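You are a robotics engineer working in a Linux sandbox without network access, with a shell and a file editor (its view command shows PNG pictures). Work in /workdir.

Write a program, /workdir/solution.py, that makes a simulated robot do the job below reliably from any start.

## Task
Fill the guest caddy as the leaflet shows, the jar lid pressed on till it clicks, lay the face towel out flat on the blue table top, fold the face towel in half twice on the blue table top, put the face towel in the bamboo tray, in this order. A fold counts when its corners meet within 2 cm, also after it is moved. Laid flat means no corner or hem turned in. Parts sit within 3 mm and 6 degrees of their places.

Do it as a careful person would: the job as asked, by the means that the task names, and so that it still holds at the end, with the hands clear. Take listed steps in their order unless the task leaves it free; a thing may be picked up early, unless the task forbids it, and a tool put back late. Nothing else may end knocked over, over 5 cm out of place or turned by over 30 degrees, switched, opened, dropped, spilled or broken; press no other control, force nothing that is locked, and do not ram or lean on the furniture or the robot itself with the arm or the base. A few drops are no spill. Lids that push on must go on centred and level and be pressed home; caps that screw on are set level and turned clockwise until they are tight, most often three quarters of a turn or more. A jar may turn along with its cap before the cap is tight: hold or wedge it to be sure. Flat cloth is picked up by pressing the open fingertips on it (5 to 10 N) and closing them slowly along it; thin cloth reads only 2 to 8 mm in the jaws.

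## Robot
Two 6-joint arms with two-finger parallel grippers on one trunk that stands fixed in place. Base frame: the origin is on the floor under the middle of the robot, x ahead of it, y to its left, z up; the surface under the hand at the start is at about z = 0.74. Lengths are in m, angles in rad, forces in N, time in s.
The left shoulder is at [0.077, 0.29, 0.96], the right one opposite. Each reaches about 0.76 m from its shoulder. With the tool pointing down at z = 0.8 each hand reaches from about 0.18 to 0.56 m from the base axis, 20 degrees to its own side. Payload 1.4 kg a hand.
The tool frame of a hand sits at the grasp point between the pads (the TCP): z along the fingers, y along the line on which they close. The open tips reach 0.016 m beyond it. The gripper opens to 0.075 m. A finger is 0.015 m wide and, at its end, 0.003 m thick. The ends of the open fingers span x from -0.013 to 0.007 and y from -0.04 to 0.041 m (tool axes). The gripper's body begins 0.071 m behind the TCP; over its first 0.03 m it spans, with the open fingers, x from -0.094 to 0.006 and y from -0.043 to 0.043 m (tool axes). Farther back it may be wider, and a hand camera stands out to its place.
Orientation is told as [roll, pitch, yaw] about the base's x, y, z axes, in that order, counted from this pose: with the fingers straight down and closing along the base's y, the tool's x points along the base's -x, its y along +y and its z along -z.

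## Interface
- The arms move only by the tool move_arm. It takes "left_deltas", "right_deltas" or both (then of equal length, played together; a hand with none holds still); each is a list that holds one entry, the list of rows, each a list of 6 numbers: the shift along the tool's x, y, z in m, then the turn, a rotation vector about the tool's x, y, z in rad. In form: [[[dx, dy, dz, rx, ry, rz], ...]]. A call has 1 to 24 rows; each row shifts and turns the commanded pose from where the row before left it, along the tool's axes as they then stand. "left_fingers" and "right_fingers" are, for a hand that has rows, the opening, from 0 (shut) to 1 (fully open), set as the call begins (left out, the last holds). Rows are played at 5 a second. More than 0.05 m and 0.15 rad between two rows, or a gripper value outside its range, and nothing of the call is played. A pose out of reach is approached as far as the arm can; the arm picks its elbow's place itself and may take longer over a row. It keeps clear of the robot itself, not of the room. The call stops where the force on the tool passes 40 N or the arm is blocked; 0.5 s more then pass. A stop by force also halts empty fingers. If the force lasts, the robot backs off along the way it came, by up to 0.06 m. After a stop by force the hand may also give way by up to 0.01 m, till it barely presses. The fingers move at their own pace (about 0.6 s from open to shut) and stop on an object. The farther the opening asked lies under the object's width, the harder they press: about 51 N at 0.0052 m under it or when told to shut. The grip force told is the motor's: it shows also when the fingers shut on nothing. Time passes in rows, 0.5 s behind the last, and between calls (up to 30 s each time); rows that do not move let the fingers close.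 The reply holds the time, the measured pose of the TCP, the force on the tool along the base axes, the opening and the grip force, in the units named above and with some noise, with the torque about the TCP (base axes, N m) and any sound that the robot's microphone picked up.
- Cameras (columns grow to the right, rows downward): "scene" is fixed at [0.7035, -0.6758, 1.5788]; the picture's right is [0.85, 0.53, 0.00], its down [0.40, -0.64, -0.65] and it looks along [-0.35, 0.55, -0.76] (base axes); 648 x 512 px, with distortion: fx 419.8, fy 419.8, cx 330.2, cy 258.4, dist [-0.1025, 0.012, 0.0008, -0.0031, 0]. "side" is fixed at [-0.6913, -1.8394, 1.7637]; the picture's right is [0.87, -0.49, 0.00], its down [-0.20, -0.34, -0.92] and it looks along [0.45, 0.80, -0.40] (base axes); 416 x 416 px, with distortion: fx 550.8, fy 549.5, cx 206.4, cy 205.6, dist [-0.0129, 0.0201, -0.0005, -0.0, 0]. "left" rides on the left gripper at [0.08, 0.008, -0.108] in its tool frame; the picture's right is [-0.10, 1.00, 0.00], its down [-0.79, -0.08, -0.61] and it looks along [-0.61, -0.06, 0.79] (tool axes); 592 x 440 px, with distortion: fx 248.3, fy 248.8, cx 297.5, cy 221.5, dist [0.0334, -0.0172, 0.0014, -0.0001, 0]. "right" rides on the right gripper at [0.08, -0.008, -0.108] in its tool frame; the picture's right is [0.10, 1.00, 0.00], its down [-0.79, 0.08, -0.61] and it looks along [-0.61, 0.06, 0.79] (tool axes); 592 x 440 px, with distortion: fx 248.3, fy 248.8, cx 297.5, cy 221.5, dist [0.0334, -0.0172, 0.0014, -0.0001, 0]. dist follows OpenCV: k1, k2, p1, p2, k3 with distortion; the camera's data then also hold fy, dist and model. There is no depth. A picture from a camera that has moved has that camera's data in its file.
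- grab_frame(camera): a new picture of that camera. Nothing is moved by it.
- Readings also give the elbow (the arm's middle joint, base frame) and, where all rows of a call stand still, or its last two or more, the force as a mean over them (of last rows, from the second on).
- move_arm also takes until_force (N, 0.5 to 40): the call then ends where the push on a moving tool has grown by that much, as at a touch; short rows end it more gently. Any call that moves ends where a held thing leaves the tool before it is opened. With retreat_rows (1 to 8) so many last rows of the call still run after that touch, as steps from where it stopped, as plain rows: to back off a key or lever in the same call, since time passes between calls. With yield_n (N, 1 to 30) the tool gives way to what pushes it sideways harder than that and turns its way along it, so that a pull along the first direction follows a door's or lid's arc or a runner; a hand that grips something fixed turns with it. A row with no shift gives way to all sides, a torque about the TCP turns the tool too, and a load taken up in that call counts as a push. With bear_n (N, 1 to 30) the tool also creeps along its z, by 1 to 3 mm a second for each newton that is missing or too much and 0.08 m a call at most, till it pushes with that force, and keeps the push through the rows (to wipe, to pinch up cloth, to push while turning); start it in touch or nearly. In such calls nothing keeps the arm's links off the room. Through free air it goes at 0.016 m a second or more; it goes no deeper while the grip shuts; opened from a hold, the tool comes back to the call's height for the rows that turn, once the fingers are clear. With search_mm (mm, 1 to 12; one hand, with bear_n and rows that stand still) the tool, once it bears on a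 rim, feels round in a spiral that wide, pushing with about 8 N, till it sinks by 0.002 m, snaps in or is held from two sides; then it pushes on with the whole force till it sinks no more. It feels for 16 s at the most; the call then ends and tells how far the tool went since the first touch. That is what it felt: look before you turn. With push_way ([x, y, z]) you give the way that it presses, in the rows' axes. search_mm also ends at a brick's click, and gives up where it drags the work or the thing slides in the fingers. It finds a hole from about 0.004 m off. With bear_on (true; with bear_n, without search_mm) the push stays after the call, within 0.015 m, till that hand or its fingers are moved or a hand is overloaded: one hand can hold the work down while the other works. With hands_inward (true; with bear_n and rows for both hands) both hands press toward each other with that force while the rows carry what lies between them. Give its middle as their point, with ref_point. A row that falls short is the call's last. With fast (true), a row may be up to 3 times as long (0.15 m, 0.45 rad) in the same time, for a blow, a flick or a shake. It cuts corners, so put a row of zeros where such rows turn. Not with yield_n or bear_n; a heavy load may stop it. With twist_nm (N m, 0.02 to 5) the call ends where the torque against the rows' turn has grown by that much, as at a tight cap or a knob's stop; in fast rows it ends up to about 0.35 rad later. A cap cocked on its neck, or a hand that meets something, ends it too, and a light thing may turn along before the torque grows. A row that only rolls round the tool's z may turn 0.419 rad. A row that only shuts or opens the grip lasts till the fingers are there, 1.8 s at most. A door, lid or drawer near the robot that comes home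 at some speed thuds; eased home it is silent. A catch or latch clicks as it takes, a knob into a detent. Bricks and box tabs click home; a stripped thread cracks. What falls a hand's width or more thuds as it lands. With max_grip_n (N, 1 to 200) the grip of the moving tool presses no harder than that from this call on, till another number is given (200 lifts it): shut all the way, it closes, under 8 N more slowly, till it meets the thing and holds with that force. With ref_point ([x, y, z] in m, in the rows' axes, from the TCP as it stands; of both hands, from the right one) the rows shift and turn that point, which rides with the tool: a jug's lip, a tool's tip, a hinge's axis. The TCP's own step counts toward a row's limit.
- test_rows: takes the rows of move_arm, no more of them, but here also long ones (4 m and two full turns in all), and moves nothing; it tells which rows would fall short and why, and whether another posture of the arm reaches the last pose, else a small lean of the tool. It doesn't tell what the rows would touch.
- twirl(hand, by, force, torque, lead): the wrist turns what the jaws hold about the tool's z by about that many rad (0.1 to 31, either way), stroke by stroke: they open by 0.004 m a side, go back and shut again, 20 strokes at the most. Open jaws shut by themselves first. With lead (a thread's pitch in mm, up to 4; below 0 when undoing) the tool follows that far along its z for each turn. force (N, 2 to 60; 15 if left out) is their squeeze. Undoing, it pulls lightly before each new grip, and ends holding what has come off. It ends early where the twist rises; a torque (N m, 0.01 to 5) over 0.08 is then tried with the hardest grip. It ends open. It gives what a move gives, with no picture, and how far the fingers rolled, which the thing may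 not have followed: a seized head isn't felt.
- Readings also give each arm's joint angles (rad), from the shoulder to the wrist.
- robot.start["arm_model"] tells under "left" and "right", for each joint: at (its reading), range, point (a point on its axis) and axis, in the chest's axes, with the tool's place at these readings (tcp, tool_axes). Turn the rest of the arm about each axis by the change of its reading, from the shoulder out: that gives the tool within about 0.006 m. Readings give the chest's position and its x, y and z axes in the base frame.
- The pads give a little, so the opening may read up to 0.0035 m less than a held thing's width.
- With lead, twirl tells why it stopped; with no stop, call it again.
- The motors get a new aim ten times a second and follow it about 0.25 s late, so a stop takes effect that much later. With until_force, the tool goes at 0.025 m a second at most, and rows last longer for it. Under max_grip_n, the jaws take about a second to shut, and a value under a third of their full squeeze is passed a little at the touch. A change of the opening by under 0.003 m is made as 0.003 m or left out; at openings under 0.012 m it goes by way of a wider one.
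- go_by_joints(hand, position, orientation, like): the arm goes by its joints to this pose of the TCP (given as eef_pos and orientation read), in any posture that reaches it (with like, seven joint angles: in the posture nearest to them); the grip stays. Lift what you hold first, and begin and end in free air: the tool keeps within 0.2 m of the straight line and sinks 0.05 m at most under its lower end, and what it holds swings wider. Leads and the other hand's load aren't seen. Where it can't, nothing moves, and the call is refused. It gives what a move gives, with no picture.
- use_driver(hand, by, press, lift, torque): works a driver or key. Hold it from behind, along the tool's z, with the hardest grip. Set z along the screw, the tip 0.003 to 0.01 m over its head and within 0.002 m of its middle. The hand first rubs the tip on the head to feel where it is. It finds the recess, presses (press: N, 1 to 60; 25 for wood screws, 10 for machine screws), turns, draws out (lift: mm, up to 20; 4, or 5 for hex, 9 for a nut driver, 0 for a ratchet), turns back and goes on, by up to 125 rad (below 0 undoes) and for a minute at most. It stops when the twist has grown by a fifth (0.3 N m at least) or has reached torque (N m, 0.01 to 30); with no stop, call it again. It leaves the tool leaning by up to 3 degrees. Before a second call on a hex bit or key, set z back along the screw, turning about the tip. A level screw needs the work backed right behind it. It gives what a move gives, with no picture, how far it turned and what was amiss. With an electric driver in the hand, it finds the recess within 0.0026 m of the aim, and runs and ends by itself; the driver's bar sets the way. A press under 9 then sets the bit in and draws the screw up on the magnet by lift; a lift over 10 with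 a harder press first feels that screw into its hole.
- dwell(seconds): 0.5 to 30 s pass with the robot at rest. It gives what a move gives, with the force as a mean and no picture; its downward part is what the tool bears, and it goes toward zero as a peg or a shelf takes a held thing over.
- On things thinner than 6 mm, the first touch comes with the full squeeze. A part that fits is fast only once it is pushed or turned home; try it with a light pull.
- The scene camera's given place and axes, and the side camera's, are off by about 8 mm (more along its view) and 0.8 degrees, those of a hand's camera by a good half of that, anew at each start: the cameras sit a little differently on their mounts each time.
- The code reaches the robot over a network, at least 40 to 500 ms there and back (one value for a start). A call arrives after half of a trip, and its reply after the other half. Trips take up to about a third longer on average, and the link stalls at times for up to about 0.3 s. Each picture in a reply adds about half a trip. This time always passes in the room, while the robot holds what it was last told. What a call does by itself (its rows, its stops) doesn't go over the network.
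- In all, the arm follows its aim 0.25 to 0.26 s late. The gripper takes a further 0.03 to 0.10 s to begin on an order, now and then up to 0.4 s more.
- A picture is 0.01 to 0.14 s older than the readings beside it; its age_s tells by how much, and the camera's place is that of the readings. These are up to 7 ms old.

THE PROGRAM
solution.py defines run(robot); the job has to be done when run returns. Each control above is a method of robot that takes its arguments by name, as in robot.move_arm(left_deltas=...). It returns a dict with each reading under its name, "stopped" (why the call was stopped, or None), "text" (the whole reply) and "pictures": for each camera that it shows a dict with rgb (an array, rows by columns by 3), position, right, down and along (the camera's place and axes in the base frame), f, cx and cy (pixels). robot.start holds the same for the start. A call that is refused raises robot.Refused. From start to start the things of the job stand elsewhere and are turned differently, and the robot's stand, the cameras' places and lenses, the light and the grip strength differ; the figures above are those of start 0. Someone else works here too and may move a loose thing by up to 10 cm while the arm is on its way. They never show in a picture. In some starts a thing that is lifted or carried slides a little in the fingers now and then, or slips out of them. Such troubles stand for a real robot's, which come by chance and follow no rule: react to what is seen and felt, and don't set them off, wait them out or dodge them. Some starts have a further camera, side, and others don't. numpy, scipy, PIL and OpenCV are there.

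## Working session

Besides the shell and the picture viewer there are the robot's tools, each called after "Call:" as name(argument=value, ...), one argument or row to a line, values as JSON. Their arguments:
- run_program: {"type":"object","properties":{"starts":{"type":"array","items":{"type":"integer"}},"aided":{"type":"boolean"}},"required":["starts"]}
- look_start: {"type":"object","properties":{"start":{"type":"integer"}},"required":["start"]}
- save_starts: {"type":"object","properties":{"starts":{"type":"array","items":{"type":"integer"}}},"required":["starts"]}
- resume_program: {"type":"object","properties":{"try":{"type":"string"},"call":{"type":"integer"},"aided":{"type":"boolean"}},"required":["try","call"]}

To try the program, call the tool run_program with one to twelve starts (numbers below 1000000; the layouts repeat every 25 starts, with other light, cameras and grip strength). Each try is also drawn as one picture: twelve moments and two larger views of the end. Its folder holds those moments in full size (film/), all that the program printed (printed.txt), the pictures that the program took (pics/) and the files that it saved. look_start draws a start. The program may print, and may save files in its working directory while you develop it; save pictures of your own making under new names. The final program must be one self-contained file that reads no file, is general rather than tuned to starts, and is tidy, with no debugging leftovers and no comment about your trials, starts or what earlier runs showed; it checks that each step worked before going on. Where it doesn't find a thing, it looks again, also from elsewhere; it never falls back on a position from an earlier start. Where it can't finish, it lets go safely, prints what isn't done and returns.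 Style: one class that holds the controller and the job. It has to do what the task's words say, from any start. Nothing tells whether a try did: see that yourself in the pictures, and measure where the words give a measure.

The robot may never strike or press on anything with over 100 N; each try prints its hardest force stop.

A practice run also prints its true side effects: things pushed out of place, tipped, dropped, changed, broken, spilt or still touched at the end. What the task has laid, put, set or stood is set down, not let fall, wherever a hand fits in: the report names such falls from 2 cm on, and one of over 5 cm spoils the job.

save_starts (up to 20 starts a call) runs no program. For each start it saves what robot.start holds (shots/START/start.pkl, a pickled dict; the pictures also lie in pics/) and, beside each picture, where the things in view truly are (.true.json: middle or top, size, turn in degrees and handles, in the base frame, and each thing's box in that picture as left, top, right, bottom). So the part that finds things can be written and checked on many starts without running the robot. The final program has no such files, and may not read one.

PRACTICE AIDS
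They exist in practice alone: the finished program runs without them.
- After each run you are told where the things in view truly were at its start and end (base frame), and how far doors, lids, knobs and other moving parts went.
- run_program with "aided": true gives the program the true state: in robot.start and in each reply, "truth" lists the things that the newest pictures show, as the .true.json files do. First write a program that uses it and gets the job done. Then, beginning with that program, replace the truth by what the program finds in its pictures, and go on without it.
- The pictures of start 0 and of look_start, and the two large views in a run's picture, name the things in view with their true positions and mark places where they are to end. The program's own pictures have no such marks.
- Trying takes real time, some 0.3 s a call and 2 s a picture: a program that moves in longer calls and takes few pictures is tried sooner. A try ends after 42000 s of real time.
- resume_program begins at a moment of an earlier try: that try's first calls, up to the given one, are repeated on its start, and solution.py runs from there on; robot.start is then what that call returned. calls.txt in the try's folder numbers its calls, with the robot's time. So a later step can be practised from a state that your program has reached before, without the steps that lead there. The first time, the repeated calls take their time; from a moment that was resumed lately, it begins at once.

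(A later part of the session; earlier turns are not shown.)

```bash
cd /workdir/dev; cat g5.py; python g5.py 075 | head -70; cat ../src/55_move.py
```

```text
# tray carry, phase by phase: corners relative to the tip
import re,glob,ast,sys,numpy as np
N=np.linalg.norm
def I(v): return str(np.round(v).astype(int).tolist()).replace(' ','')
for d in sorted(sum((glob.glob('/workdir/runs/%s_start*'%r) for r in sys.argv[1:]),[])):
    s=d.split('start')[-1]; c=None; o=None
    for l in open(d+'/log.txt'):
        m=re.match(r'\[(\d+) \d+\] (\S+) (\[\[.*?\]\]) open (\S+) .*wide (\d+) \[(.*?)\] (.*)',l)
        if 'STEP f1' in l:
            k=np.argsort(np.arctan2(*(c-c.mean(0))[:,1::-1].T)); o=np.roll(k,-np.argmin(c[k,:2]@[1,-1]))[[1,2,3,0]]
        if 'VARIANT roll' in l: roll=l.split()[-1]
        if 'STEP tray' in l: print(s,l[:10],roll); E=c[o]; print('   before  f',I(E[1:,0]-E[0,0]),'o',I(E[1:,1]-E[0,1]))
        if 'BITE' in l and m is None and 'tray' in last: print('  ',l[10:].strip())
        if not m: continue
        c=np.array(ast.literal_eval(m[3]),float); last=m[2]
        if m[2].startswith('tray'):
            E=c[o]; t=np.array(ast.literal_eval(m[7]))
            if m[2]=='tray.s1' or m[2]=='tray.c5':
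                D=E-t[-1] if len(t) else E*0
                if m[2]=='tray.c5': D=D@np.array([[0,1,0],[-1,0,0],[0,0,1]])
                print('   %-7s f'%m[2][5:],I(D[:,0]),'o',I(D[:,1]),'z',I(D[:,2]),'flap',I(N(D[:,1:],axis=1)),'j',m[6].split()[-1])
            if m[2]=='tray.end': print('   end     f',I(E[0,1]-E[1:,1]),'o',I(E[1:,0]-E[0,0]),'z',I(E[:,2]-745))
440 [128 230]  0.7
   before  f [1,14,-1] o [2,-4,12]
   s1      f [51,45,61,40] o [-24,-17,-7,0] z [-13,5,15,29] flap [27,18,17,29] j 9.9
   BITE [49, 58] pitch 0.15
   end     f [-25,-8,-19] o [-167,-171,-151] z [15,3,8,22]
440 [434 861]  0.7
   before  f [7,19,12] o [0,1,20]
   s1      f [24,34,46,44] o [-2,-5,-13,-5] z [2,6,19,41] flap [3,8,23,41] j 11.4
   BITE [49, 59] pitch 0.15
   end     f [0,15,28] o [-13,-17,-5] z [7,5,7,26]
453 [353 694]  0.7
   before  f [20,23,1] o [-1,-6,6]
   s1      f [31,52,57,44] o [-10,-4,-6,-8] z [1,1,12,40] flap [10,4,13,41] j 10.6
   BITE [50, 62] pitch 0.0
   end     f [16,23,20] o [-33,-38,-30] z [9,3,7,34]
457 [237 424]  0.5
   before  f [-3,-9,-1] o [1,-5,8]
   s1      f [28,41,42,34] o [-30,-14,-18,-31] z [1,0,17,49] flap [30,14,25,58] j 11.7
   BITE [49, 67] pitch 0.0
   end     f [7,1,14] o [6,-22,-8] z [3,8,19,35]
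465 [166 361]  0.5
   before  f [-2,8,2] o [-4,-19,-3]
   s1      f [39,36,47,46] o [-22,-2,-7,-15] z [-5,1,8,44] flap [23,2,11,46] j 9.7
   BITE [46, 64] pitch 0.0
   end     f [-9,6,12] o [6,-25,-19] z [3,7,3,29]
465 [360 774]  0.5
   before  f [1,-3,-9] o [4,-22,4]
   s1      f [59,61,51,47] o [-15,-14,-19,-12] z [1,15,3,43] flap [15,21,19,45] j 15.4
   BITE [49, 65] pitch 0.0
   end     f [1,-5,0] o [1,-15,9] z [3,9,6,24]
481 [446 949]  0.7
   before  f [6,16,7] o [0,8,19]
   s1      f [35,43,54,46] o [-3,-11,-13,-6] z [0,7,27,42] flap [3,13,30,42] j 14.3
   BITE [47, 61] pitch 0.0
   end     f [6,19,21] o [-15,-19,-5] z [3,12,27,42]
490 [96 208] S 0.5
   before  f [2,6,0] o [0,-3,12]
   s1      f [49,50,54,48] o [-3,-11,-11,-9] z [1,11,19,48] flap [3,16,22,49] j 13.8
   BITE [47, 62] pitch 0.0
   end     f [-1,2,6] o [-6,-10,7] z [3,8,13,26]
490 [258 577]  0.7
   before  f [-4,-4,-15] o [-15,-28,-12]
   s1      f [64,62,63,66] o [-9,-23,-29,-13] z [4,6,10,47] flap [10,24,31,49] j 11.0
   BITE [50, 65] pitch 0.0
   end     f [9,9,13] o [-14,-24,-10] z [3,3,4,18]
490 [438 993]  0.7
   before  f [0,6,-5] o [-8,-9,3]
   s1      f [47,50,58,52] o [-18,-10,-9,-8] z [-5,6,14,47] flap [19,12,17,48] j 12.2
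   BITE [49, 63] pitch 0.0
   end     f [-4,2,-2] o [-14,-16,-8] z [3,3,8,26]
501 [429 897]  0.5
   before  f [-6,-10,-3] o [-12,-17,-2]
   s1      f [45,50,46,45] o [-30,-14,-18,-24] z [-7,5,11,48] flap [31,15,21,54] j 11.2
   BITE [50, 61] pitch 0.0
   end     f [-10,-17,-3] o [-18,-26,-20] z [3,3,3,25]

    # ------------------------------------------------------------------------ moving

    def play(self, aims, fingers=None, **options):
        """Takes the hands' aims through lists of joint angles, one row each; tells of a stop."""
        aims = {hand: np.array([self.aims[hand], *angles]) for hand, angles in aims.items()}
        while True:
            rows = {hand: self.rows(hand, angles) for hand, angles in aims.items()}
            long = np.any([(norm(r[:, :3]) > 0.048) | (norm(r[:, 3:]) > 0.145)
                           for r in rows.values()], 0)
            if not long.any():
                break
            i = np.flatnonzero(long)
            aims = {hand: np.insert(q, i + 1, (q[i] + q[i + 1]) / 2, 0) for hand, q in aims.items()}
        for hand, opening in (fingers or {}).items():
            options[hand + "_fingers"] = float(np.clip(opening / OPENING, 0.0, 1.0))
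        for first in range(0, len(long), 24):
            for hand in aims:
                options[hand + "_deltas"] = [rows[hand][first:first + 24].tolist()]
            self.reading = self.robot.move_arm(**options)
            self.heard.append(self.reading.get("heard", ""))
            stop = self.reading["stopped"] or next(
                (key for key in self.reading if "out of reach" in key), None)
            for hand in aims:
                self.aims[hand] = aims[hand][:first + 25][-1]
                if stop or "bear_n" in options:
                    self.aims[hand] = self.angles(hand)
                    self.adrift.add(hand)
            if stop:
                break
        return stop

    def rows(self, hand, angles):
        poses = [forward(self.arms[hand], q)[:2] for q in angles]
        return np.array([[*(p2 - p1) @ axes1, *rotvec(axes1.T @ axes2)]
                         for (p1, axes1), (p2, axes2) in zip(poses, poses[1:])])

    def force(self, hand):
        return np.array(self.reading.get(hand + "_mean force", self.reading[hand + "_wrist_force"]))

    def route(self, hand, poses, counts):
        """Joint angles along even arcs round the shoulder through true poses, in so many steps."""
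        arm, angles = self.true_arm(hand), [self.angles(hand)]
        for (p, axes), count in zip(poses, counts):
            begin, (end, miss) = angles[-1], reach(arm, p, axes, 0.02)
            if miss > 0.004:
                raise Trouble(f"the {hand} hand cannot reach {np.round(p, 3)}")
            here, there = (forward(arm, q)[0] - arm.points[0] for q in (begin, end))
            swing = wrap(heading(there) - heading(here))
            for share in np.arange(1, count + 1) / count:
                q = begin + share * (end - begin)
                offset = yawed(share * swing) @ (here + share * (there @ yawed(swing) - here))
                angles.append(inverse(arm, arm.points[0] + offset, forward(arm, q)[1], q, 0.02)[0])
        return np.array(angles)

    def routes(self, paths, step):
        """Routes of equal length for hands that move together."""
        counts = []
        for hand, poses in paths.items():
            stops = [self.pose(hand), *poses]
            counts.append([max(1.0, norm(p2 - p1) / step, norm(rotvec(axes2 @ axes1.T)) / 0.12)
                           for (p1, axes1), (p2, axes2) in zip(stops, stops[1:])])
        counts = np.ceil(np.max(counts, 0) - 1e-3).astype(int)
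        return {hand: self.route(hand, poses, counts) for hand, poses in paths.items()}

    def lead(self, hand, angles):
        """How far the aim has to be ahead of the joints, for their friction, at each of the angles.
        It begins with how far it is ahead now."""
        most = self.lag[hand]
        leads = [np.clip(self.aims[hand] - self.sag[hand] - angles[0], -most, most)]
        for step in np.diff(angles, axis=0):
            leads.append(np.clip(leads[-1] + 4 * step, -most, most))
        return np.array(leads)

    def move(self, paths, step=0.035, press=0.0, rest=0, **options):
        """Moves hands through their lists of true poses.

        With press they then push down with that force; rest adds rows that stand still.
        """
        routes, leads, aims = self.routes(paths, step), {}, {}
        for hand, angles in routes.items():
            leads[hand] = self.lead(hand, angles)
            aims[hand] = list(angles + self.sag[hand] + leads[hand])[1:]
            if press:
                push = self.give(hand, angles[-1], -press * UP)
                aims[hand] += [aims[hand][-1] + push * share for share in (0.34, 0.67, 1.0)]
            aims[hand] += aims[hand][-1:] * rest
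        stop = self.play(aims, **options)
        if not stop and not press and "bear_n" not in options:
            for hand, angles in routes.items():
                self.learn_joints(hand, angles, leads[hand][-1])
        return stop

    def learn_joints(self, hand, angles, lead):
        """Learns from where a free move has ended how the joints sag and lag; or, after a stop,
        where the robot's aim lies."""
        short = angles[-1] - self.angles(hand)
        if hand in self.adrift:
            self.aims[hand] = self.aims[hand] - short
            self.adrift.remove(hand)
            return
        sliding = (np.abs(lead) > 0.95 * self.lag[hand]) & (np.abs(angles[-1] - angles[0]) > 0.01)
        short = np.clip(short, -0.01, 0.01) * sliding
        self.sag[hand] = self.sag[hand] + 0.2 * short
        self.lag[hand] = np.clip(self.lag[hand] + 0.1 * short * np.sign(lead), 0.5 * LAG, 1.6 * LAG)

    def give(self, hand, q, force):
        """How far the aim has to lie beyond the joints for the tool to push with a force."""
        tcp, _, *joints = forward(self.arms[hand], q)
        return force @ jacobian(tcp, *joints)[3:] / STIFFNESS

    def settle(self, hand, pose, within=0.001, tries=3):
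        """Nudges a free hand till its readings put it at the pose."""
        for _ in range(tries):
            p, axes = self.pose(hand)
            if norm((pose[0] - p) * [1, 1, 0.5]) < within and norm(rotvec(pose[1] @ axes.T)) < 0.02:
                break
            q = self.angles(hand)
            wanted = inverse(self.true_arm(hand), *pose, q)[0]
            before, after = self.lead(hand, [q, wanted])
            change = wanted - q + 0.7 * (after - before)
            self.play({hand: [self.aims[hand] + share * change for share in (0.7, 1.0, 1.0)]})

    def go(self, hand, *poses, opening=None, **options):
        fingers = None if opening is None else {hand: opening}
        return self.move({hand: poses}, fingers=fingers, **options)

    def grip(self, openings, rows=3, **options):
        """Opens or shuts fingers while the hands stand still."""
        return self.play({hand: [self.aims[hand]] * rows for hand in openings}, openings, **options)
```

```bash
cd /workdir; grep -n "blocked" runs/075_start440/log.txt | cut -c1-300 | head; grep -n -B14 -A6 "TROUBLE lay.*blocked" runs/075_start440/log.txt | cut -c1-260 | head -60; ls runs/075_start440 runs/075_start440/film | head -40; cat src/57_plan.py
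```

```text
26:[66 127] STOP stopped in row 5 (right hand): the arm was blocked; the commanded pose is now the measured one
27:[67 129] STOP stopped in row 2 (right hand): the arm was blocked (hand on something outside); the commanded pose is now the measured one
28:[67 129] TROUBLE in travel stopped in row 2 (right hand): the arm was blocked (hand on something outside); the commanded pose is now the measured one
29:[67 129] TROUBLE lay stopped in row 2 (right hand): the arm was blocked (hand on something outside); the commanded pose is now the measured one
15-[31 54] lay.p1 [[452, 114, 743], [476, -32, 743], [460, -78, 766], [294, 27, 780]] open 0.33 near [148, 49, 49, 180] wide 196 [2.7, 2.3] [[296, 28, 756], [467, -72, 749]]
16-[36 70] grip [(0.0296, 0.1), (0.0304, 0.1)]
17-[38 73] lay.end [[567, 143, 743], [577, -152, 743], [294, -172, 754], [277, 112, 750]] open 0.98 near [292, 284, 284, 285] wide 417 [29.6, 30.4] []
18-[51 101] look [[567, 143, 743], [577, -152, 743], [294, -172, 754], [277, 112, 750]] open 0.98 near [292, 284, 284, 285] wide 417 [74.9, 74.9] []
19-[51 101] see_towel neat [] seen 1.00 area 0.0797 [[280, 105], [289, -170], [567, -151], [561, 142]] sides [276, 279, 293, 284] missing [0, 5, 9, 9] misfit 9 rag [19, 12, 10] hems [0.1, 0.1, 0.1]
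20-[51 101] LAY {'left': ([544, 123], [-1.47, 0.0, 0.0], [-1.59, 0.0]), 'right': ([546, -136], [1.63, 0.6, 0.0], [1.59, 0.0])}
21-[59 116] settle tries 1 err [-0.0, 0.0, -1.4] from [0.9, 1.0, -3.0] 
22-[61 118] settle tries 2 err [-10.5, -1.3, -14.6] from [-7.6, 0.3, -22.1] 
23-[63 122] grip [(0.0, 38.2), (0.0, 38.5)]
24-[64 124] STOP stopped in row 3 (left hand): the held thing left the tool; the commanded pose is now the measured one
25-[65 125] grip [(0.0422, 0.1), (0.0422, 0.0)]
26-[66 127] STOP stopped in row 5 (right hand): the arm was blocked; the commanded pose is now the measured one
27-[67 129] STOP stopped in row 2 (right hand): the arm was blocked (hand on something outside); the commanded pose is now the measured one
28-[67 129] TROUBLE in travel stopped in row 2 (right hand): the arm was blocked (hand on something outside); the commanded pose is now the measured one
29:[67 129] TROUBLE lay stopped in row 2 (right hand): the arm was blocked (hand on something outside); the commanded pose is now the measured one
30-[68 129] lay.end [[571, 142, 743], [583, -146, 743], [295, -174, 748], [283, 120, 749]] open 0.98 near [288, 288, 289, 289] wide 420 [42.2, 42.2] [[541, 131, 791], [516, -151, 787]]
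31-[68 129] STEP down 
32-[69 130] grip [(0.0422, 0.1), (0.0422, 0.1)]
33-[71 131] down.end [[571, 142, 743], [583, -146, 743], [295, -174, 748], [283, 120, 749]] open 0.98 near [288, 288, 289, 289] wide 420 [42.2, 42.2] []
34-[84 159] look [[571, 142, 743], [583, -146, 743], [295, -174, 748], [283, 120, 749]] open 0.98 near [288, 288, 289, 289] wide 420 [74.9, 74.9] []
35-[84 159] see_towel neat [0] seen 1.00 area 0.0805 [[284, 116], [292, -174], [572, -147], [565, 138]] sides [290, 281, 285, 282] missing [2, 3, 8, 5] misfit 6 rag [9, 10, 10] hems [0.0, 0.1, 0.2]
runs/075_start440:
calls.txt
film
film.png
log.pkl
log.txt
pics
printed.txt
solution.py
states.pkl

runs/075_start440/film:
00_0s.png
01_138s.png
02_293s.png
03_378s.png
04_519s.png
05_622s.png
06_740s.png
07_836s.png
08_881s.png
09_893s.png
10_928s.png
11_935s.png

    # ------------------------------------------------------------------------ choosing poses

    def solids(self, *but):
        return [solid_of(name, thing) for name, thing in self.things.items()
                if name not in but and name not in self.held] + [self.leaflet] * bool(self.leaflet)

    def reaches(self, hand, *poses, opening=OPENING):
        """Whether the arm takes these poses with something to spare."""
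        arm = self.true_arm(hand)
        for p, axes in poses:
            if norm(p - 0.22 * axes[:, 2] - arm.points[1]) > 0.56:
                return False
            q, miss = reach(arm, p, axes, 0.08)
            if (miss > 5e-4 or body_gap(self.arms[hand], q, opening) < 0.0
                    or inverse(arm, p + 0.012 * unit(p - arm.points[1]), axes, q, 0.08)[1] > 5e-4):
                return False
        return True

    def room(self, hand, pose, opening, rise, solids):
        """The gap that a hand keeps on its way down to a pose; -1 where it cannot get there."""
        poses = [raised(pose, height) for height in {0.0, rise / 2, rise}]
        least = min(gaps(hand_points(*pose, opening), solids).min() for pose in poses)
        return least if least > 0 and self.reaches(hand, *poses, opening=opening) else -1.0

    def apart(self, poses, opening=OPENING):
        return arms_gap(self.arms, {hand: reach(self.true_arm(hand), *poses[hand])[0]
                                    for hand in HANDS}, opening)

    def bearing(self, hand, p):
        return heading(at(p, 0.0) - self.arms[hand].points[0])

    def lifted(self, hand, pose, level):
        """The pose raised to a level, and drawn in or out as far as the arm needs for that."""
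        p, axes = pose
        inward = unit(at(self.arms[hand].points[0] - p, 0.0))
        for pull in sorted(np.arange(-0.08, 0.2, 0.02), key=abs):
            high = at(p, max(p[2], level)) + pull * inward, axes
            if self.reaches(hand, high):
                return high
        return pose

    def leeway(self, paths, opening):
        """By how much moving hands keep farther from things than they should; below 0 if not."""
        routes = self.routes(paths, 0.02)
        arms = {hand: self.true_arm(hand) for hand in HANDS}
        angles, solids, table = {hand: self.angles(hand) for hand in HANDS}, self.solids(), []
        solids += [self.heap] * bool(self.heap) + [TOP] * bool(self.held)
        for stage in zip(*routes.values()):
            angles.update(zip(routes, stage))
            row = [[arms_gap(self.arms, angles, opening) + 0.01]]
            for hand in routes:
                p, axes, joints, _ = forward(arms[hand], angles[hand])
                points = [hand_points(p, axes, opening)] + [
                    (np.vstack(SHAPES[name].bodies) @ grip.axes.T + grip.p) @ axes.T + p
                    for name, grip in self.held.items() if grip.hand == hand]
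                row += [[body_gap(self.arms[hand], angles[hand], opening) + 0.01],
                        gaps(np.vstack(points), solids), gaps(joints[3:], solids) - 0.04]
            table.append(np.concatenate(row))
        wanted = np.minimum(0.02, np.minimum(table[0], table[-1]) - 0.004)
        return (np.array(table) - wanted).min()

    def ways(self, goals):
        """Paths to the goals, the lowest first; a part is rather carried round things than over."""
        yield {hand: [goal] for hand, goal in goals.items()}
        if self.held and list(goals) == ["left"]:
            (p, axes), (end, end_axes) = self.pose("left"), goals["left"]
            aside = at(turned_left(unit((end - p)[:2])), 0.0)
            for shift, share in product((0.0, 0.05, -0.05, 0.1, -0.1), (0.7, 0.5, 0.3, 0.0)):
                spot = p + share * (end - p) + shift * aside
                turned = rot(share * rotvec(end_axes @ axes.T)) @ axes
                via = [(at(spot, z), turned) for z in (p[2], max(p[2], end[2]))]
                if spot[0] > self.near_edge() + 0.03 and self.reaches("left", *via):
                    yield {"left": [*via, goals["left"]]}
        for level in np.arange(0.8, 1.01, 0.02) if self.held else (0.82, 0.86, 0.9, 0.95, 1.0):
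            yield {hand: [self.lifted(hand, pose, level) for pose in (self.pose(hand), goal)] + [goal]
                   for hand, goal in goals.items()}

    def near_edge(self):
        return max(self.table_front or 0.0, STAND.half[0] - 0.02)

    def travel(self, goals, opening=None):
        """Takes hands to their poses by the lowest way that is clear."""
        fingers = None if opening is None else dict.fromkeys(goals, opening)
        width = opening or max(self.reading[hand + "_opening"] for hand in goals)
        for _ in range(2):
            ways = []
            for paths in self.ways(goals):
                ways.append((self.leeway(paths, width), paths))
                if ways[-1][0] >= 0:
                    break
            leeway, paths = max(ways, key=lambda way: way[0])
            if leeway < -0.012 and len(goals) > 1:
                self.park("left")
                self.travel({"right": goals["right"]}, opening)
                return self.travel({"left": goals["left"]}, opening)
            if leeway < -0.012:
                raise Trouble("no clear way for the " + " and ".join(goals) + " hand")
            stop = self.move(paths, 0.02 if self.held else 0.035, fingers=fingers)
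            if not stop or all(norm(self.pose(hand)[0] - goals[hand][0]) < 0.012 for hand in goals):
                return
            if "out of reach" not in stop:
                break
        raise Trouble(stop)

    def vantage(self, hand, points):
        """A pose from which the hand's camera shows most of the points, steeply and from near."""
        place, camera = self.cameras[hand]
        shoulder = self.arms[hand].points[0]
        facing, poses, costs = self.bearing(hand, points.mean(0)), [], []
        spots = np.array([at(shoulder + far * yawed(facing + swing)[:, 0], z) for far, swing, z in product(
            np.arange(0.2, 0.56, 0.04), (-0.6, -0.3, 0.0, 0.3, 0.6), (0.92, 0.96, 1.0, 1.04, 1.08))])
        for yaw, pitch in product(np.arange(-1.6, 1.61, 0.4), (-0.15, 0.0, 0.15, 0.3, 0.45)):
            axes = tool_axes(facing + yaw, pitch)
            eyes = spots + axes @ place
            rays = points - eyes[:, None]
            x, y, depth = np.moveaxis(rays @ axes @ camera.T, -1, 0)
            x, y = np.abs(x) / np.maximum(depth, 0.01), y / np.maximum(depth, 0.01)
            shown = (x < 1.1) & (np.abs(y) < 0.82) & ((y < -0.15) | (x > np.minimum(0.55 + 0.75 * y, 0.8)))
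            cost = 3 * (1 - shown.mean(1)) + (norm(rays[..., :2]) / -rays[..., 2]).mean(1) \
                + norm(rays).mean(1)
            poses += [(spot, axes) for spot in spots]
            costs += list(np.where(eyes[:, 0] > STAND.half[0] + 0.01, cost, np.inf))
        return next(poses[i] for i in np.argsort(costs)
                    if self.room(hand, poses[i], OPENING, 0.0, self.solids()) > 0.025)

    def rest_pose(self, hand):
        return np.array([0.29, SIDE[hand] * 0.42, 0.99]), tool_axes(SIDE[hand] * 0.3, 0.05)

    def park(self, *hands):
        """Takes empty hands out to their own sides."""
        goals = {hand: self.rest_pose(hand) for hand in hands
                 if norm(self.pose(hand)[0] - self.rest_pose(hand)[0]) > 0.03}
        if goals:
            if arms_gap(self.arms, {hand: self.angles(hand) for hand in HANDS}, OPENING) < 0.025:
                self.move({hand: [self.lifted(hand, (p + [0.0, SIDE[hand] * 0.03, 0.02], axes), 0.0)]
                           for hand in HANDS for p, axes in [self.pose(hand)]}, step=0.015)
            self.travel(goals, OPENING)
```

View /workdir/runs/075_start440/film/01_138s.png

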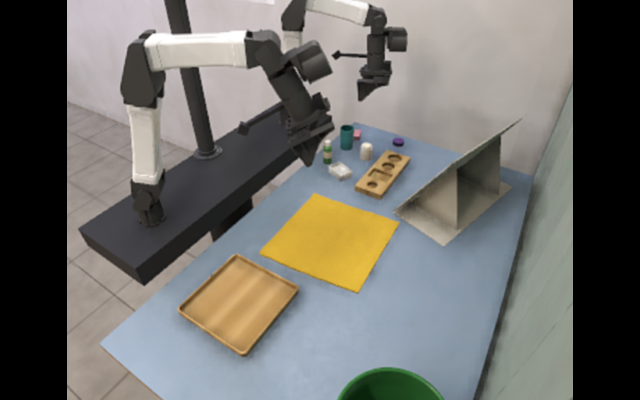

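```bash
cd /workdir; cat src/37_body.py; sed -n 1,219p src/50_core.py
```

```text
# ---------------------------------------------------------------------------- keeping clear

TIP = np.array([0.001, 0.0, 0.016])   # middle of the fingers' ends, in the tool frame
PAD = np.array([-0.002, 0.0, 0.016])  # where the pads take a part, at their ends


def block(x, y, z, step=0.018):
    """Points all over a box, given by its ranges."""
    lines = [np.linspace(low, high, int((high - low) / step) + 2) for low, high in (x, y, z)]
    return np.array(list(product(*lines)))


HAND_BODY = np.vstack([
    block((-0.094, 0.007), (-0.046, 0.046), (-0.1, -0.06)),
    block((-0.076, -0.012), (-0.032, 0.032), (-0.22, -0.1), 0.03),
    block((-0.022, 0.022), (-0.03, 0.03), (-0.025, 0.0), 0.015) @ rot([0.0, 0.66, 0.0])
    + [0.08, 0.0, -0.108],
    block((0.0, 0.055), (-0.012, 0.012), (-0.145, -0.115))])
# Cuts through a finger: z, how far its front stands out along -x, and its thickness.
FINGER_CUTS = [(0.016, 0.006, 0.003), (0.008, 0.014, 0.0045), (-0.004, 0.026, 0.007),
               (-0.014, 0.037, 0.011), (-0.024, 0.048, 0.015), (-0.035, 0.062, 0.025),
               (-0.045, 0.075, 0.035), (-0.06, 0.094, 0.035)]
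FINGER = np.vstack([block((-front, 0.008), (0.0, thick), (z, z), 0.01)
                    for z, front, thick in FINGER_CUTS])


def hand_points(p, axes, opening):
    finger = FINGER + [0.0, opening / 2, 0.0]
    return np.vstack([HAND_BODY, finger, finger * [1, -1, 1]]) @ axes.T + p


def hand_mask(view, opening):
    """Where the view's own hand hides the room."""
    canvas, level = np.zeros_like(view.dark), FINGER[:, 2]
    pieces = [FINGER[(level <= low[0]) & (level >= high[0])] + [0.0, opening / 2, 0.0]
              for low, high in zip(FINGER_CUTS, FINGER_CUTS[1:])]
    draw_bodies(canvas, view, pieces + [piece * [1, -1, 1] for piece in pieces]
                + [block((-0.094, 0.007), (-0.075, 0.075), (-0.1, -0.06), 0.2)],
                view.tcp, view.tool)
    thick = cv2.morphologyEx(view.dark, cv2.MORPH_OPEN, np.ones((25, 25), np.uint8))
    thick[:len(thick) // 2] = 0
    return (cv2.dilate(canvas, np.ones((13, 13), np.uint8)) & view.dark
            | cv2.erode(canvas, np.ones((9, 9), np.uint8)) | thick)


def solid(p, axes, size, corner=0.0):
    """A box with rounded upright edges; p is the middle of its foot, size as for a shape."""
    return Record(middle=p + axes[:, 2] * size[2] / 2, axes=axes, corner=corner,
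                  half=np.array([size[0] - corner, size[1] - corner, size[2] / 2]))


def solid_of(name, thing):
    size = SHAPES[name].size
    return solid(thing.p, thing.axes, size, 0.0 if SHAPES[name].period else size[0])


def gaps(points, solids):
    """The least distance from the points to each of the solids; below zero inside it."""
    least = []
    for box in solids:
        out = np.abs((points - box.middle) @ box.axes) - box.half
        aside = norm(np.maximum(out[:, :2], 0)) + np.minimum(out[:, :2].max(1), 0) - box.corner
        out = np.column_stack([aside, out[:, 2]])
        least.append((norm(np.maximum(out, 0)) + np.minimum(out.max(1), 0)).min())
    return np.array(least or [np.inf])


def body_gap(arm, q, opening):
    """The gap between a hand and the robot's stand, its trunk and its own upper arm."""
    p, axes, joints, _ = forward(arm, q)
    upper = resampled(np.vstack([joints[0] - 0.05 * UP, joints[:3]]), 0.02, closed=False)[0]
    return min(cdist(HAND_BODY @ axes.T + p, upper).min() - 0.055,
               gaps(hand_points(p, axes, opening), [STAND, TRUNK]).min())


def arms_gap(arms, angles, opening):
    """The gap between the two arms at these joint angles."""
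    balls = []
    for hand in HANDS:
        p, axes, joints, _ = forward(arms[hand], angles[hand])
        links, points = resampled(joints[1:], 0.025, closed=False)[0], hand_points(p, axes, opening)
        balls.append((np.vstack([links, points]),
                      np.repeat([0.057, 0.01], [len(links), len(points)])))
    (left, left_radii), (right, right_radii) = balls
    return (cdist(left, right) - left_radii[:, None] - right_radii).min()


STAND = solid(np.array([0.0, 0.0, 0.77]), np.eye(3), (0.166, 0.465, 0.102))
TOP = solid(np.array([0.5, 0.0, TABLE - 0.1]), np.eye(3), (0.5, 1.0, 0.1))
TRUNK = solid(np.array([0.0, 0.0, 0.81]), np.eye(3), (0.065, 0.065, 0.8))


def leaflet_solid(ends, table):
    """The leaflet, which leans back from a lower edge of which this much was seen.  It may go on
    from either end, to its full width or as far as the map does not show bare table."""
    length, way = norm(ends[1] - ends[0]), unit(ends[1] - ends[0])
    more = np.arange(0.0, max(0.42 - length, 0.0) + 0.005, 0.005)[:, None]
    for i, outward in enumerate((-way, way)):
        x, y = ((ends[i] + more * outward - 0.02 * turned_left(way) - PLAN[0, 0]) / 0.001).T
        bare = map_coordinates(cv2.blur(table, (15, 15)), [x, y], order=0) > 0.6
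        ends[i] += more[np.argmax(bare) if bare.any() else -1] * outward
    axes = yawed(heading(way) - np.pi / 2) @ rot([0.0, 0.63, 0.0])
    return solid(at(ends.mean(0), TABLE) + 0.03 * axes[:, 0], axes,
                 (0.03, norm(ends[1] - ends[0]) / 2 + 0.005, 0.33))


def tip_at(tip, axes):
    """The pose that puts the fingers' ends at a place."""
    return tip - axes @ TIP, axes


def raised(pose, height):
    return pose[0] + height * UP, pose[1]


def pose_of(spot):
    return tip_at(spot.tip, tool_axes(*spot.attitude))


def plan_cost(plan):
    return sum(option.cost for option in plan.values())


# ---------------------------------------------------------------------------- the controller

# What the filter holds.  For each arm: the lasting and the passing errors of its joint readings,
# the turn and shift of its camera on the mount, and the shift of the whole arm.  Then x, y and
# yaw of the caddy and of the tray.
LASTING = {"left": np.arange(0, 6), "right": np.arange(21, 27)}
PASSING = {"left": np.arange(6, 12), "right": np.arange(27, 33)}
MOUNT = {"left": np.arange(12, 18), "right": np.arange(33, 39)}
SHIFT = {"left": np.arange(18, 21), "right": np.arange(39, 42)}
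LANDMARK = {"caddy": np.arange(42, 45), "tray": np.arange(45, 48)}
PASSING_SPREAD = np.array([0.0015, 0.002, 0.002, 0.002, 0.002, 0.003])

STIFFNESS = np.array([80.0, 80.0, 80.0, 40.0, 10.0, 10.0])   # of the joints, N m per rad
LAG = np.array([0.004, 0.016, 0.009, 0.01, 0.007, 0.007])    # of a joint behind its aim, rad

# Where the hands look from at first: x, y, yaw and pitch.
LOOKOUTS = {
    "left": [(0.38, 0.26, 0.0, 0.25), (0.37, 0.42, 1.2, 0.0), (0.36, 0.2, -1.1, 0.0),
             (0.27, 0.44, 0.1, 0.0)],
    "right": [(0.29, -0.36, 0.0, 0.05), (0.39, -0.42, -0.9, 0.0), (0.38, -0.34, 0.9, 0.0),
              (0.39, -0.08, 0.8, 0.25)]}
PITCHES = (0.0, 0.15, 0.3, 0.45, 0.6, 0.7, -0.2, -0.4, -0.6)


class GuestCaddyJob:
    """The robot's controller, and the job in terms of it."""

    def __init__(self, robot):
        self.robot, self.reading = robot, robot.start
        chest = np.array(robot.start["chest position"])
        self.arms = {hand: chain(robot.start["arm_model"][hand], chest) for hand in HANDS}
        self.aims = {hand: self.angles(hand) for hand in HANDS}
        self.adrift = set()
        self.sag, self.lag = dict.fromkeys(HANDS, np.zeros(6)), dict.fromkeys(HANDS, LAG)
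        self.last_seen = dict(self.aims)
        self.mean, self.spread = np.zeros(48), np.zeros((48, 48))
        self.cameras, self.table = {}, {}
        for hand in HANDS:
            self.reset(LASTING[hand], [0.02, 0.02, 0.025, 0.05, 0.05, 0.05])
            self.reset(SHIFT[hand], [0.003] * 3)
            # Straight ahead of the shoulder the readings put the TCP within millimetres, so the
            # two errors largely cancel there.
            arm = self.arms[hand]
            ahead = reach(arm, at(arm.points[0] + [0.34, 0.0, 0.0], TABLE + 0.06), DOWN)[0]
            tcp, _, *joints = forward(arm, ahead)
            tie = np.eye(len(self.mean))
            tie[np.ix_(SHIFT[hand], LASTING[hand])] = -jacobian(tcp, *joints)[3:]
            self.spread = tie @ self.spread @ tie.T
            self.reset(PASSING[hand], PASSING_SPREAD)
            self.reset(MOUNT[hand], [0.008] * 3 + [0.005] * 3)
            view = make_view(robot.start["pictures"][hand])
            p, axes = self.read_pose(hand)
            self.cameras[hand] = ((view.place - p) @ axes, view.axes @ axes)
            self.table[hand] = np.array([130.0, 145.0, 160.0])
        self.fingers_seen = set()
        self.things, self.held = {}, {}
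        self.seated, self.shifted, self.heard = [], [], []
        self.table_front = self.leaflet = self.heap = None
        self.had_mishap = False
        self.cloth = np.empty((0, 2))
        self.tried = []   # where the towel was taken and let go since it was last shaken out

    # ------------------------------------------------------------------------ where the arms are

    def read_pose(self, hand):
        turn = Rotation.from_euler("xyz", self.reading[hand + "_orientation"])
        return np.array(self.reading[hand + "_eef_pos"]), turn.as_matrix() @ DOWN

    def angles(self, hand, pose=None):
        """The joint angles that go with a pose as it is read, by default the present one."""
        arm = self.arms[hand]
        near = np.array(self.reading[hand + "_joint angles"])[arm.used]
        return inverse(arm, *(pose or self.read_pose(hand)), near, margin=-0.1)[0]

    def true_arm(self, hand):
        """The chain that turns the angles read into the true pose."""
        arm, shift = self.arms[hand], self.mean[SHIFT[hand]]
        zero = arm.zero - self.mean[LASTING[hand]] - self.mean[PASSING[hand]]
        return Record(**{**vars(arm), "zero": zero, "points": arm.points + shift,
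                         "tcp": arm.tcp + shift})

    def pose(self, hand):
        """The TCP and the tool's axes as they truly are."""
        return forward(self.true_arm(hand), self.angles(hand))[:2]

    def reset(self, entries, spread, mean=0.0):
        self.spread[entries, :] = self.spread[:, entries] = 0.0
        self.spread[entries, entries] = np.square(spread)
        self.mean[entries] = mean

    def learn(self, slope, before, fit):
        """Takes a fit into the filter; before is the covariance that the fit began with."""
        gain = self.spread @ slope.T @ np.linalg.inv(before)
        self.mean += gain @ fit.twist
        self.spread -= gain @ (before - fit.spread) @ gain.T
        self.spread = (self.spread + self.spread.T) / 2
        for name, entries in LANDMARK.items():
            if name in self.things:
                x, y, yaw = self.mean[entries]
                self.things[name] = Record(p=np.array([x, y, TABLE]), axes=yawed(yaw))
        self.things.update({name: self.seat(name) for name in self.seated})

    def place_camera(self, view):
        """Gives a hand's view the place that its camera truly had, as far as that is known."""
        view.tcp, view.tool, *view.joints = forward(self.true_arm(view.hand), view.angles)
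        (place, axes), mount = self.cameras[view.hand], self.mean[MOUNT[view.hand]]
        view.place = view.tcp + view.tool @ (place + mount[3:])
        view.axes = axes @ rot(mount[:3]).T @ view.tool.T

    def view_slope(self, view, p, rides=False):
        """How the filter's entries turn and shift a thing at p in the view."""
        slope, hand = np.zeros((6, len(self.mean))), view.hand
        slope[:3, MOUNT[hand][:3]] = slope[3:, MOUNT[hand][3:]] = -view.tool
        slope[3:, MOUNT[hand][:3]] = skew(p - view.place) @ view.tool
        if not rides:
            slope[:, LASTING[hand]] = slope[:, PASSING[hand]] = -jacobian(p, *view.joints)
            slope[3:, SHIFT[hand]] = -np.eye(3)
        return slope

    # ------------------------------------------------------------------------ looking

    def picture(self, hand):
        """A picture from a hand at rest; the best of a few where they come overexposed."""
        views, (place, axes) = [], self.cameras[hand]
        for _ in range(4):
            view = make_view(self.robot.grab_frame(camera=hand)["pictures"][hand])
            tool = view.axes.T @ axes
            view.hand, view.angles = hand, self.angles(hand, (view.place - tool @ place, tool))
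            if np.abs(view.angles - self.angles(hand)).max() > 0.015:
                self.reading, views = self.robot.dwell(seconds=0.7), []
                continue
            views.append(view)
            if glare(view) < 0.12:
                break
        return min(views or [view], key=glare)

    def look(self, hand):
        """A new picture from a hand, with all that it tells of the arm's errors taken in."""
        view = self.picture(hand)
        kept = np.exp(-np.abs(view.angles - self.last_seen[hand]).max() / 0.3)
        entries = PASSING[hand]
        self.mean[entries] *= kept
        self.spread[entries, :] *= kept
        self.spread[:, entries] *= kept
        self.spread[entries, entries] += (1.05 - kept ** 2) * PASSING_SPREAD ** 2
        self.last_seen[hand] = view.angles
        self.place_camera(view)
        balance(view, self.table[hand])
        view.own = hand_mask(view, self.reading[hand + "_opening"])
        colour = table_colour(view)
        self.table[hand] = self.table[hand] if colour is None else colour
        balance(view, self.table[hand])
        if hand not in self.fingers_seen and self.reading[hand + "_opening"] > 0.074:
            self.see_fingers(view)
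        view.own = hand_mask(view, self.reading[hand + "_opening"])
        view.landmarks = [name for name in LANDMARK if self.see_landmark(view, name)]
        return view

    def see_fingers(self, view):
        slope = self.view_slope(view, view.tcp, rides=True)
        before = slope @ self.spread @ slope.T + np.diag([0.004] * 3 + [0.0005] * 3) ** 2
        fit = fit_fingers(view, view.tcp, view.tool, before)
        if fit.share > 0.8:
            self.learn(slope, before, fit)
            self.place_camera(view)
            self.fingers_seen.add(view.hand)

    def covered(self, view, *but):
        """Mask of what hides other things in the view: the robot and the parts."""
        things = [(name, thing.p, thing.axes) for name, thing in self.things.items()
                  if name in SEATS and name not in but and name not in self.held]
        for name, grip in self.held.items():
            if name not in but and grip.hand == view.hand:
                things.append((name, view.tcp + view.tool @ grip.p, view.tool @ grip.axes))
        return hidden_by(view, things)

    def see_landmark(self, view, name):
        """Fits the caddy or the tray where it is known to be; failing that, wherever it shows."""
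        hidden, entries = self.covered(view), LANDMARK[name]
        mask = colour_mask(view, SHAPES[name].colours)
        if name in self.things:
            thing = self.things[name]
            shown = overlap(view, name, mask, hidden, thing.p, thing.axes)[1]
            if shown < 0.12:
                return False
            self.spread[entries, entries] += np.square([0.0002, 0.0002, 0.001])
            found = locate(view, name, [self.mean[entries]], hidden)
            if any(self.fit_landmark(view, name, hidden, start) for start in (found, thing) if start):
                return True
            if shown < 0.3:
                return False
        found = locate(view, name, blob_seeds(view, name, hidden, on_table), hidden)
        if found is None or found.score < 0.45:
            return False
        saved = self.mean.copy(), self.spread.copy(), dict(self.things)
        yaw = wrap(heading(found.axes[:, 0]), min(SHAPES[name].period, np.pi))
        for half_turn in (0.0, np.pi)[:1 + (name == "caddy")]:
            found.axes = yawed(yaw + half_turn)
            self.reset(entries, [0.1, 0.1, 0.3], [*found.p[:2], yaw + half_turn])
            self.things[name] = found
            if self.fit_landmark(view, name, hidden, found, least=130):
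                return True
        self.mean, self.spread, self.things = saved
        return False

    def fit_landmark(self, view, name, hidden, start, least=50):
        thing = self.things[name]
        slope = self.view_slope(view, thing.p)
        slope[[3, 4, 2], LANDMARK[name]] = 1.0
        before = slope @ self.spread @ slope.T + np.diag([0.001] * 3 + [0.0002] * 3) ** 2
        fit = fit_thing(view, name, thing.p, thing.axes, before, hidden, start)
        surprise = fit.twist @ np.linalg.solve(before, fit.twist)
        if fit.share < 0.6 or fit.count < least or surprise > 60:
            return False
        self.learn(slope, before, fit)
        self.place_camera(view)
        return True
```

```bash
cd /workdir; cat dev/harness.py | head -70; python - <<'E'
import pickle,numpy as np
L=pickle.load(open('runs/075_start440/log.pkl','rb'))
print(type(L),len(L))
for i in range(55,72):
    e=L[i]; r=e[-1] if isinstance(e,(tuple,list)) else e
    try: print(i,e[0] if isinstance(e,(tuple,list)) else '',r['right_joint angles'],r['right_eef_pos'],r['right_wrist_force'],r['stopped'] and r['stopped'][:50])
    except Exception as x: print(i,type(e),repr(x))
E
```

```text
# ============================================================================ DEV HARNESS
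import pickle, time, traceback, inspect
np.set_printoptions(precision=3, suppress=True, linewidth=200)
_LOG = open('log.txt', 'w')
_T = [0.0, 0]; EXTRA = {}
def log(*a):
    print('[%d %.0f]' % (_T[1], _T[0]), *a, file=_LOG, flush=True)
class Tap:
    def __init__(s, robot):
        s.r = robot; s.start = robot.start; s.Refused = robot.Refused; s.calls = []; s.truth = robot.start.get('truth')
    def __getattr__(s, name):
        f = getattr(s.r, name)
        def call(**kw):
            t0 = time.process_time()
            r = f(**kw)
            _T[1] += 1; _T[0] = r.get('time_s', _T[0])
            if r.get('truth'): s.truth = r['truth']
            rr = dict(r)
            if r.get('pictures'):
                rr['pictures'] = {c: {**p, 'rgb': cv2.imencode('.png', np.ascontiguousarray(p['rgb']))[1]} for c, p in r['pictures'].items()}
            s.calls.append((name, kw, rr))
            if r.get('stopped'): log('STOP', r['stopped'])
            for line in r['text'].split('\n'):
                if 'heard' in line or 'first touch' in line or 'out of reach' in line: log('TEXT', line[:300])
            return r
        return call
    def thing(s, name):
        return next((t for t in s.truth or [] if t['name'] == name), None)
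def tapped(main):
    def run(robot):
        tap = Tap(robot)
        try:
            main(tap)
        except Exception:
            log(traceback.format_exc()); print(traceback.format_exc()[-90:])
        pickle.dump(dict(start=robot.start, calls=tap.calls, **EXTRA), open('log.pkl', 'wb'))
    return run
<class 'dict'> 2Traceback (most recent call last):
  File "<stdin>", line 5, in <module>
KeyError: 55
```

```bash
cd /workdir; cat src/10_geom.py | sed -n 60,139p; python - <<'E'
import pickle
s=pickle.load(open('shots/0/start.pkl','rb'))
for j in s['arm_model']['right']['joints'] if 'joints' in s['arm_model']['right'] else s['arm_model']['right']: print(j)
E
```

```text
    return np.array([xy[0], xy[1], z], float)


def turned_left(xy):
    return np.stack([-xy[..., 1], xy[..., 0]], -1)


def ring(half_x, half_y, corner, z, count=32):
    """Points round a rectangle with rounded corners; a circle where all three sizes agree."""
    angles = (np.arange(count) + 0.5) * 2 * np.pi / count
    way = np.column_stack([np.cos(angles), np.sin(angles)])
    xy = np.sign(way) * [half_x - corner, half_y - corner] + corner * way
    return np.column_stack([xy, np.full(count, z)])


def circle(radius, z):
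    return ring(radius, radius, radius, z)


def resampled(points, step, closed=True):
    """Evenly spread points along a polyline, and its direction at each."""
    ends = np.roll(points, -1, 0) if closed else points[1:]
    starts = points[:len(ends)]
    lengths = norm(ends - starts)
    run = np.concatenate([[0.0], np.cumsum(lengths)])
    where = np.arange(step / 2, run[-1], step)
    i = np.searchsorted(run, where, side="right") - 1
    ways = unit(ends - starts)[i]
    return starts[i] + ways * (where - run[i])[:, None], ways


def chain(model, chest):
    """The arm's six joints as lines in the base frame."""
    used = [i for i, axis in enumerate(model["axis"]) if any(axis)]
    return Record(
        used=used, zero=np.array(model["at"])[used], limits=np.array(model["range"])[used],
        points=np.array(model["point"])[used] + chest, axes=unit(np.array(model["axis"])[used]),
        tcp=np.array(model["tcp"]) + chest, tool=rot(rotvec(np.array(model["tool_axes"]).T)))


def forward(arm, q):
    """TCP, tool axes, joint points and joint axes at the angles q."""
    turn, shift = np.eye(3), np.zeros(3)
    points, axes = np.empty((6, 3)), np.empty((6, 3))
    for i in range(6):
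        points[i], axes[i] = turn @ arm.points[i] + shift, turn @ arm.axes[i]
        turn = turn @ rot(arm.axes[i] * (q[i] - arm.zero[i]))
        shift = points[i] - turn @ arm.points[i]
    return turn @ arm.tcp + shift, turn @ arm.tool, points, axes


def jacobian(tcp, points, axes):
    """Turn and shift of the TCP (six rows) for each joint (six columns)."""
    return np.vstack([axes.T, np.cross(axes, tcp - points).T])


def inverse(arm, p, axes, q, margin=0.0):
    """Joint angles for a pose, starting from q, and by how much they miss it."""
    weight = np.array([0.3, 0.3, 0.3, 1.0, 1.0, 1.0])
    low, high = arm.limits[:, 0] + margin, arm.limits[:, 1] - margin
    miss = np.inf
    for _ in range(40):
        tcp, tool, points, lines = forward(arm, q)
        error = weight * np.concatenate([cv2.Rodrigues(axes @ tool.T)[0].ravel(), p - tcp])
        before, miss = miss, norm(error)
        if miss < 5e-5 or abs(before - miss) < 1e-3 * miss:
            break
        slope = weight[:, None] * jacobian(tcp, points, lines)
        step = np.linalg.solve(slope.T @ slope + 1e-4 * np.eye(6), slope.T @ error)
        q = np.clip(q + step * min(1.0, 0.5 / np.abs(step).max()), low, high)
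    return q, miss


def reach(arm, p, axes, margin=0.0):
    """Like inverse, from the arm's usual posture turned towards the pose."""
    swing = heading(p - arm.points[0]) - heading(arm.tcp - arm.points[0])
    q = arm.zero.copy()
    q[0] += swing * arm.axes[0, 2]
    q[5] = wrap(q[5] + (heading(axes[:, 1]) - heading(arm.tool[:, 1]) - swing) * arm.axes[5, 2])
    return inverse(arm, p, axes, q, margin)
at
range
point
axis
slides
tcp
tool_axes
```

```bash
cd /workdir; python - <<'E'
import pickle,numpy as np
D=pickle.load(open('runs/075_start440/log.pkl','rb')); L=D['calls']
print(D['start']['arm_model']['right']['range'])
for i in range(54,72):
    n,k,r=L[i]
    if 'right_eef_pos' in r: print(i+1,n,list(k)[:3],r['right_joint angles'],r['right_eef_pos'],r['right_wrist_force'],r['stopped'] and r['stopped'][:50])
E
```

```text
[[-2.58309, 3.01942], [-1.53589, 2.05949], [0.0, 0.0], [0.03491, 3.05433], [-1.53589, 1.53589], [0.03491, 3.10669], [-2.05949, 2.05949]]
55 move_arm ['left_fingers', 'right_fingers', 'left_deltas'] [0.173, 1.094, 0.0, 0.84, 1.112, 0.965, -1.468] [0.5652, -0.1525, 0.8149] [-5.0, -0.2, 0.1] None
58 move_arm ['left_fingers', 'right_fingers', 'left_deltas'] [0.171, 1.436, 0.0, 0.295, 1.449, 0.976, -1.456] [0.5617, -0.1552, 0.7795] [-3.2, -0.1, 0.8] None
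59 move_arm ['left_deltas'] [0.171, 1.478, 0.0, 0.264, 1.445, 0.976, -1.456] [0.5615, -0.1554, 0.7667] [1.5, 1.5, -2.4] None
60 move_arm ['right_deltas'] [0.168, 1.358, 0.0, 0.298, 1.419, 0.979, -1.461] [0.5812, -0.1544, 0.8176] [-3.7, -1.9, 1.0] None
61 move_arm ['right_deltas'] [0.169, 1.463, 0.0, 0.262, 1.473, 0.979, -1.463] [0.5584, -0.1571, 0.7744] [1.2, 0.0, -0.3] None
62 move_arm ['left_deltas', 'right_deltas'] [0.168, 1.389, 0.0, 0.459, 1.286, 0.981, -1.468] [0.5718, -0.1566, 0.7614] [3.4, 0.3, 4.3] None
63 move_arm ['max_grip_n', 'left_fingers', 'right_fingers'] [0.166, 1.422, 0.0, 0.414, 1.314, 0.977, -1.464] [0.57, -0.1565, 0.7566] [6.3, 0.4, 6.8] None
64 move_arm ['left_deltas', 'right_deltas'] [0.169, 1.471, 0.0, 0.349, 1.405, 0.974, -1.47] [0.5541, -0.1572, 0.7495] [5.9, 0.9, -2.0] stopped in row 3 (left hand): the held thing left 
65 move_arm ['left_fingers', 'right_fingers', 'left_deltas'] [0.171, 1.44, 0.0, 0.358, 1.386, 0.974, -1.47] [0.5624, -0.1554, 0.7616] [5.8, 0.6, -1.8] None
66 move_arm ['left_deltas', 'right_deltas'] [0.161, 0.897, 0.0, 1.009, 1.182, 0.974, -1.475] [0.5307, -0.1656, 0.8653] [-11.4, -1.8, -0.8] stopped in row 5 (right hand): the arm was blocked
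67 move_arm ['left_fingers', 'right_fingers', 'left_deltas'] [0.164, 1.129, 0.0, 0.829, 1.283, 0.96, -1.438] [0.5225, -0.1623, 0.802] [-7.4, -0.5, -0.7] stopped in row 2 (right hand): the arm was blocked
69 move_arm ['left_fingers', 'right_fingers', 'left_deltas'] [0.166, 1.131, 0.0, 0.82, 1.265, 0.96, -1.438] [0.5289, -0.1612, 0.8034] [-8.5, 0.0, -0.4] None
70 move_arm ['left_deltas', 'right_deltas'] [0.161, 0.969, 0.0, 0.995, 1.222, 0.96, -1.442] [0.5157, -0.1662, 0.8364] [-1.9, -0.3, -1.9] None
72 move_arm ['left_fingers', 'left_deltas'] [0.159, 0.969, 0.0, 0.99, 1.222, 0.96, -1.442] [0.517, -0.1661, 0.8373] [-2.2, -0.3, -1.8] None
```

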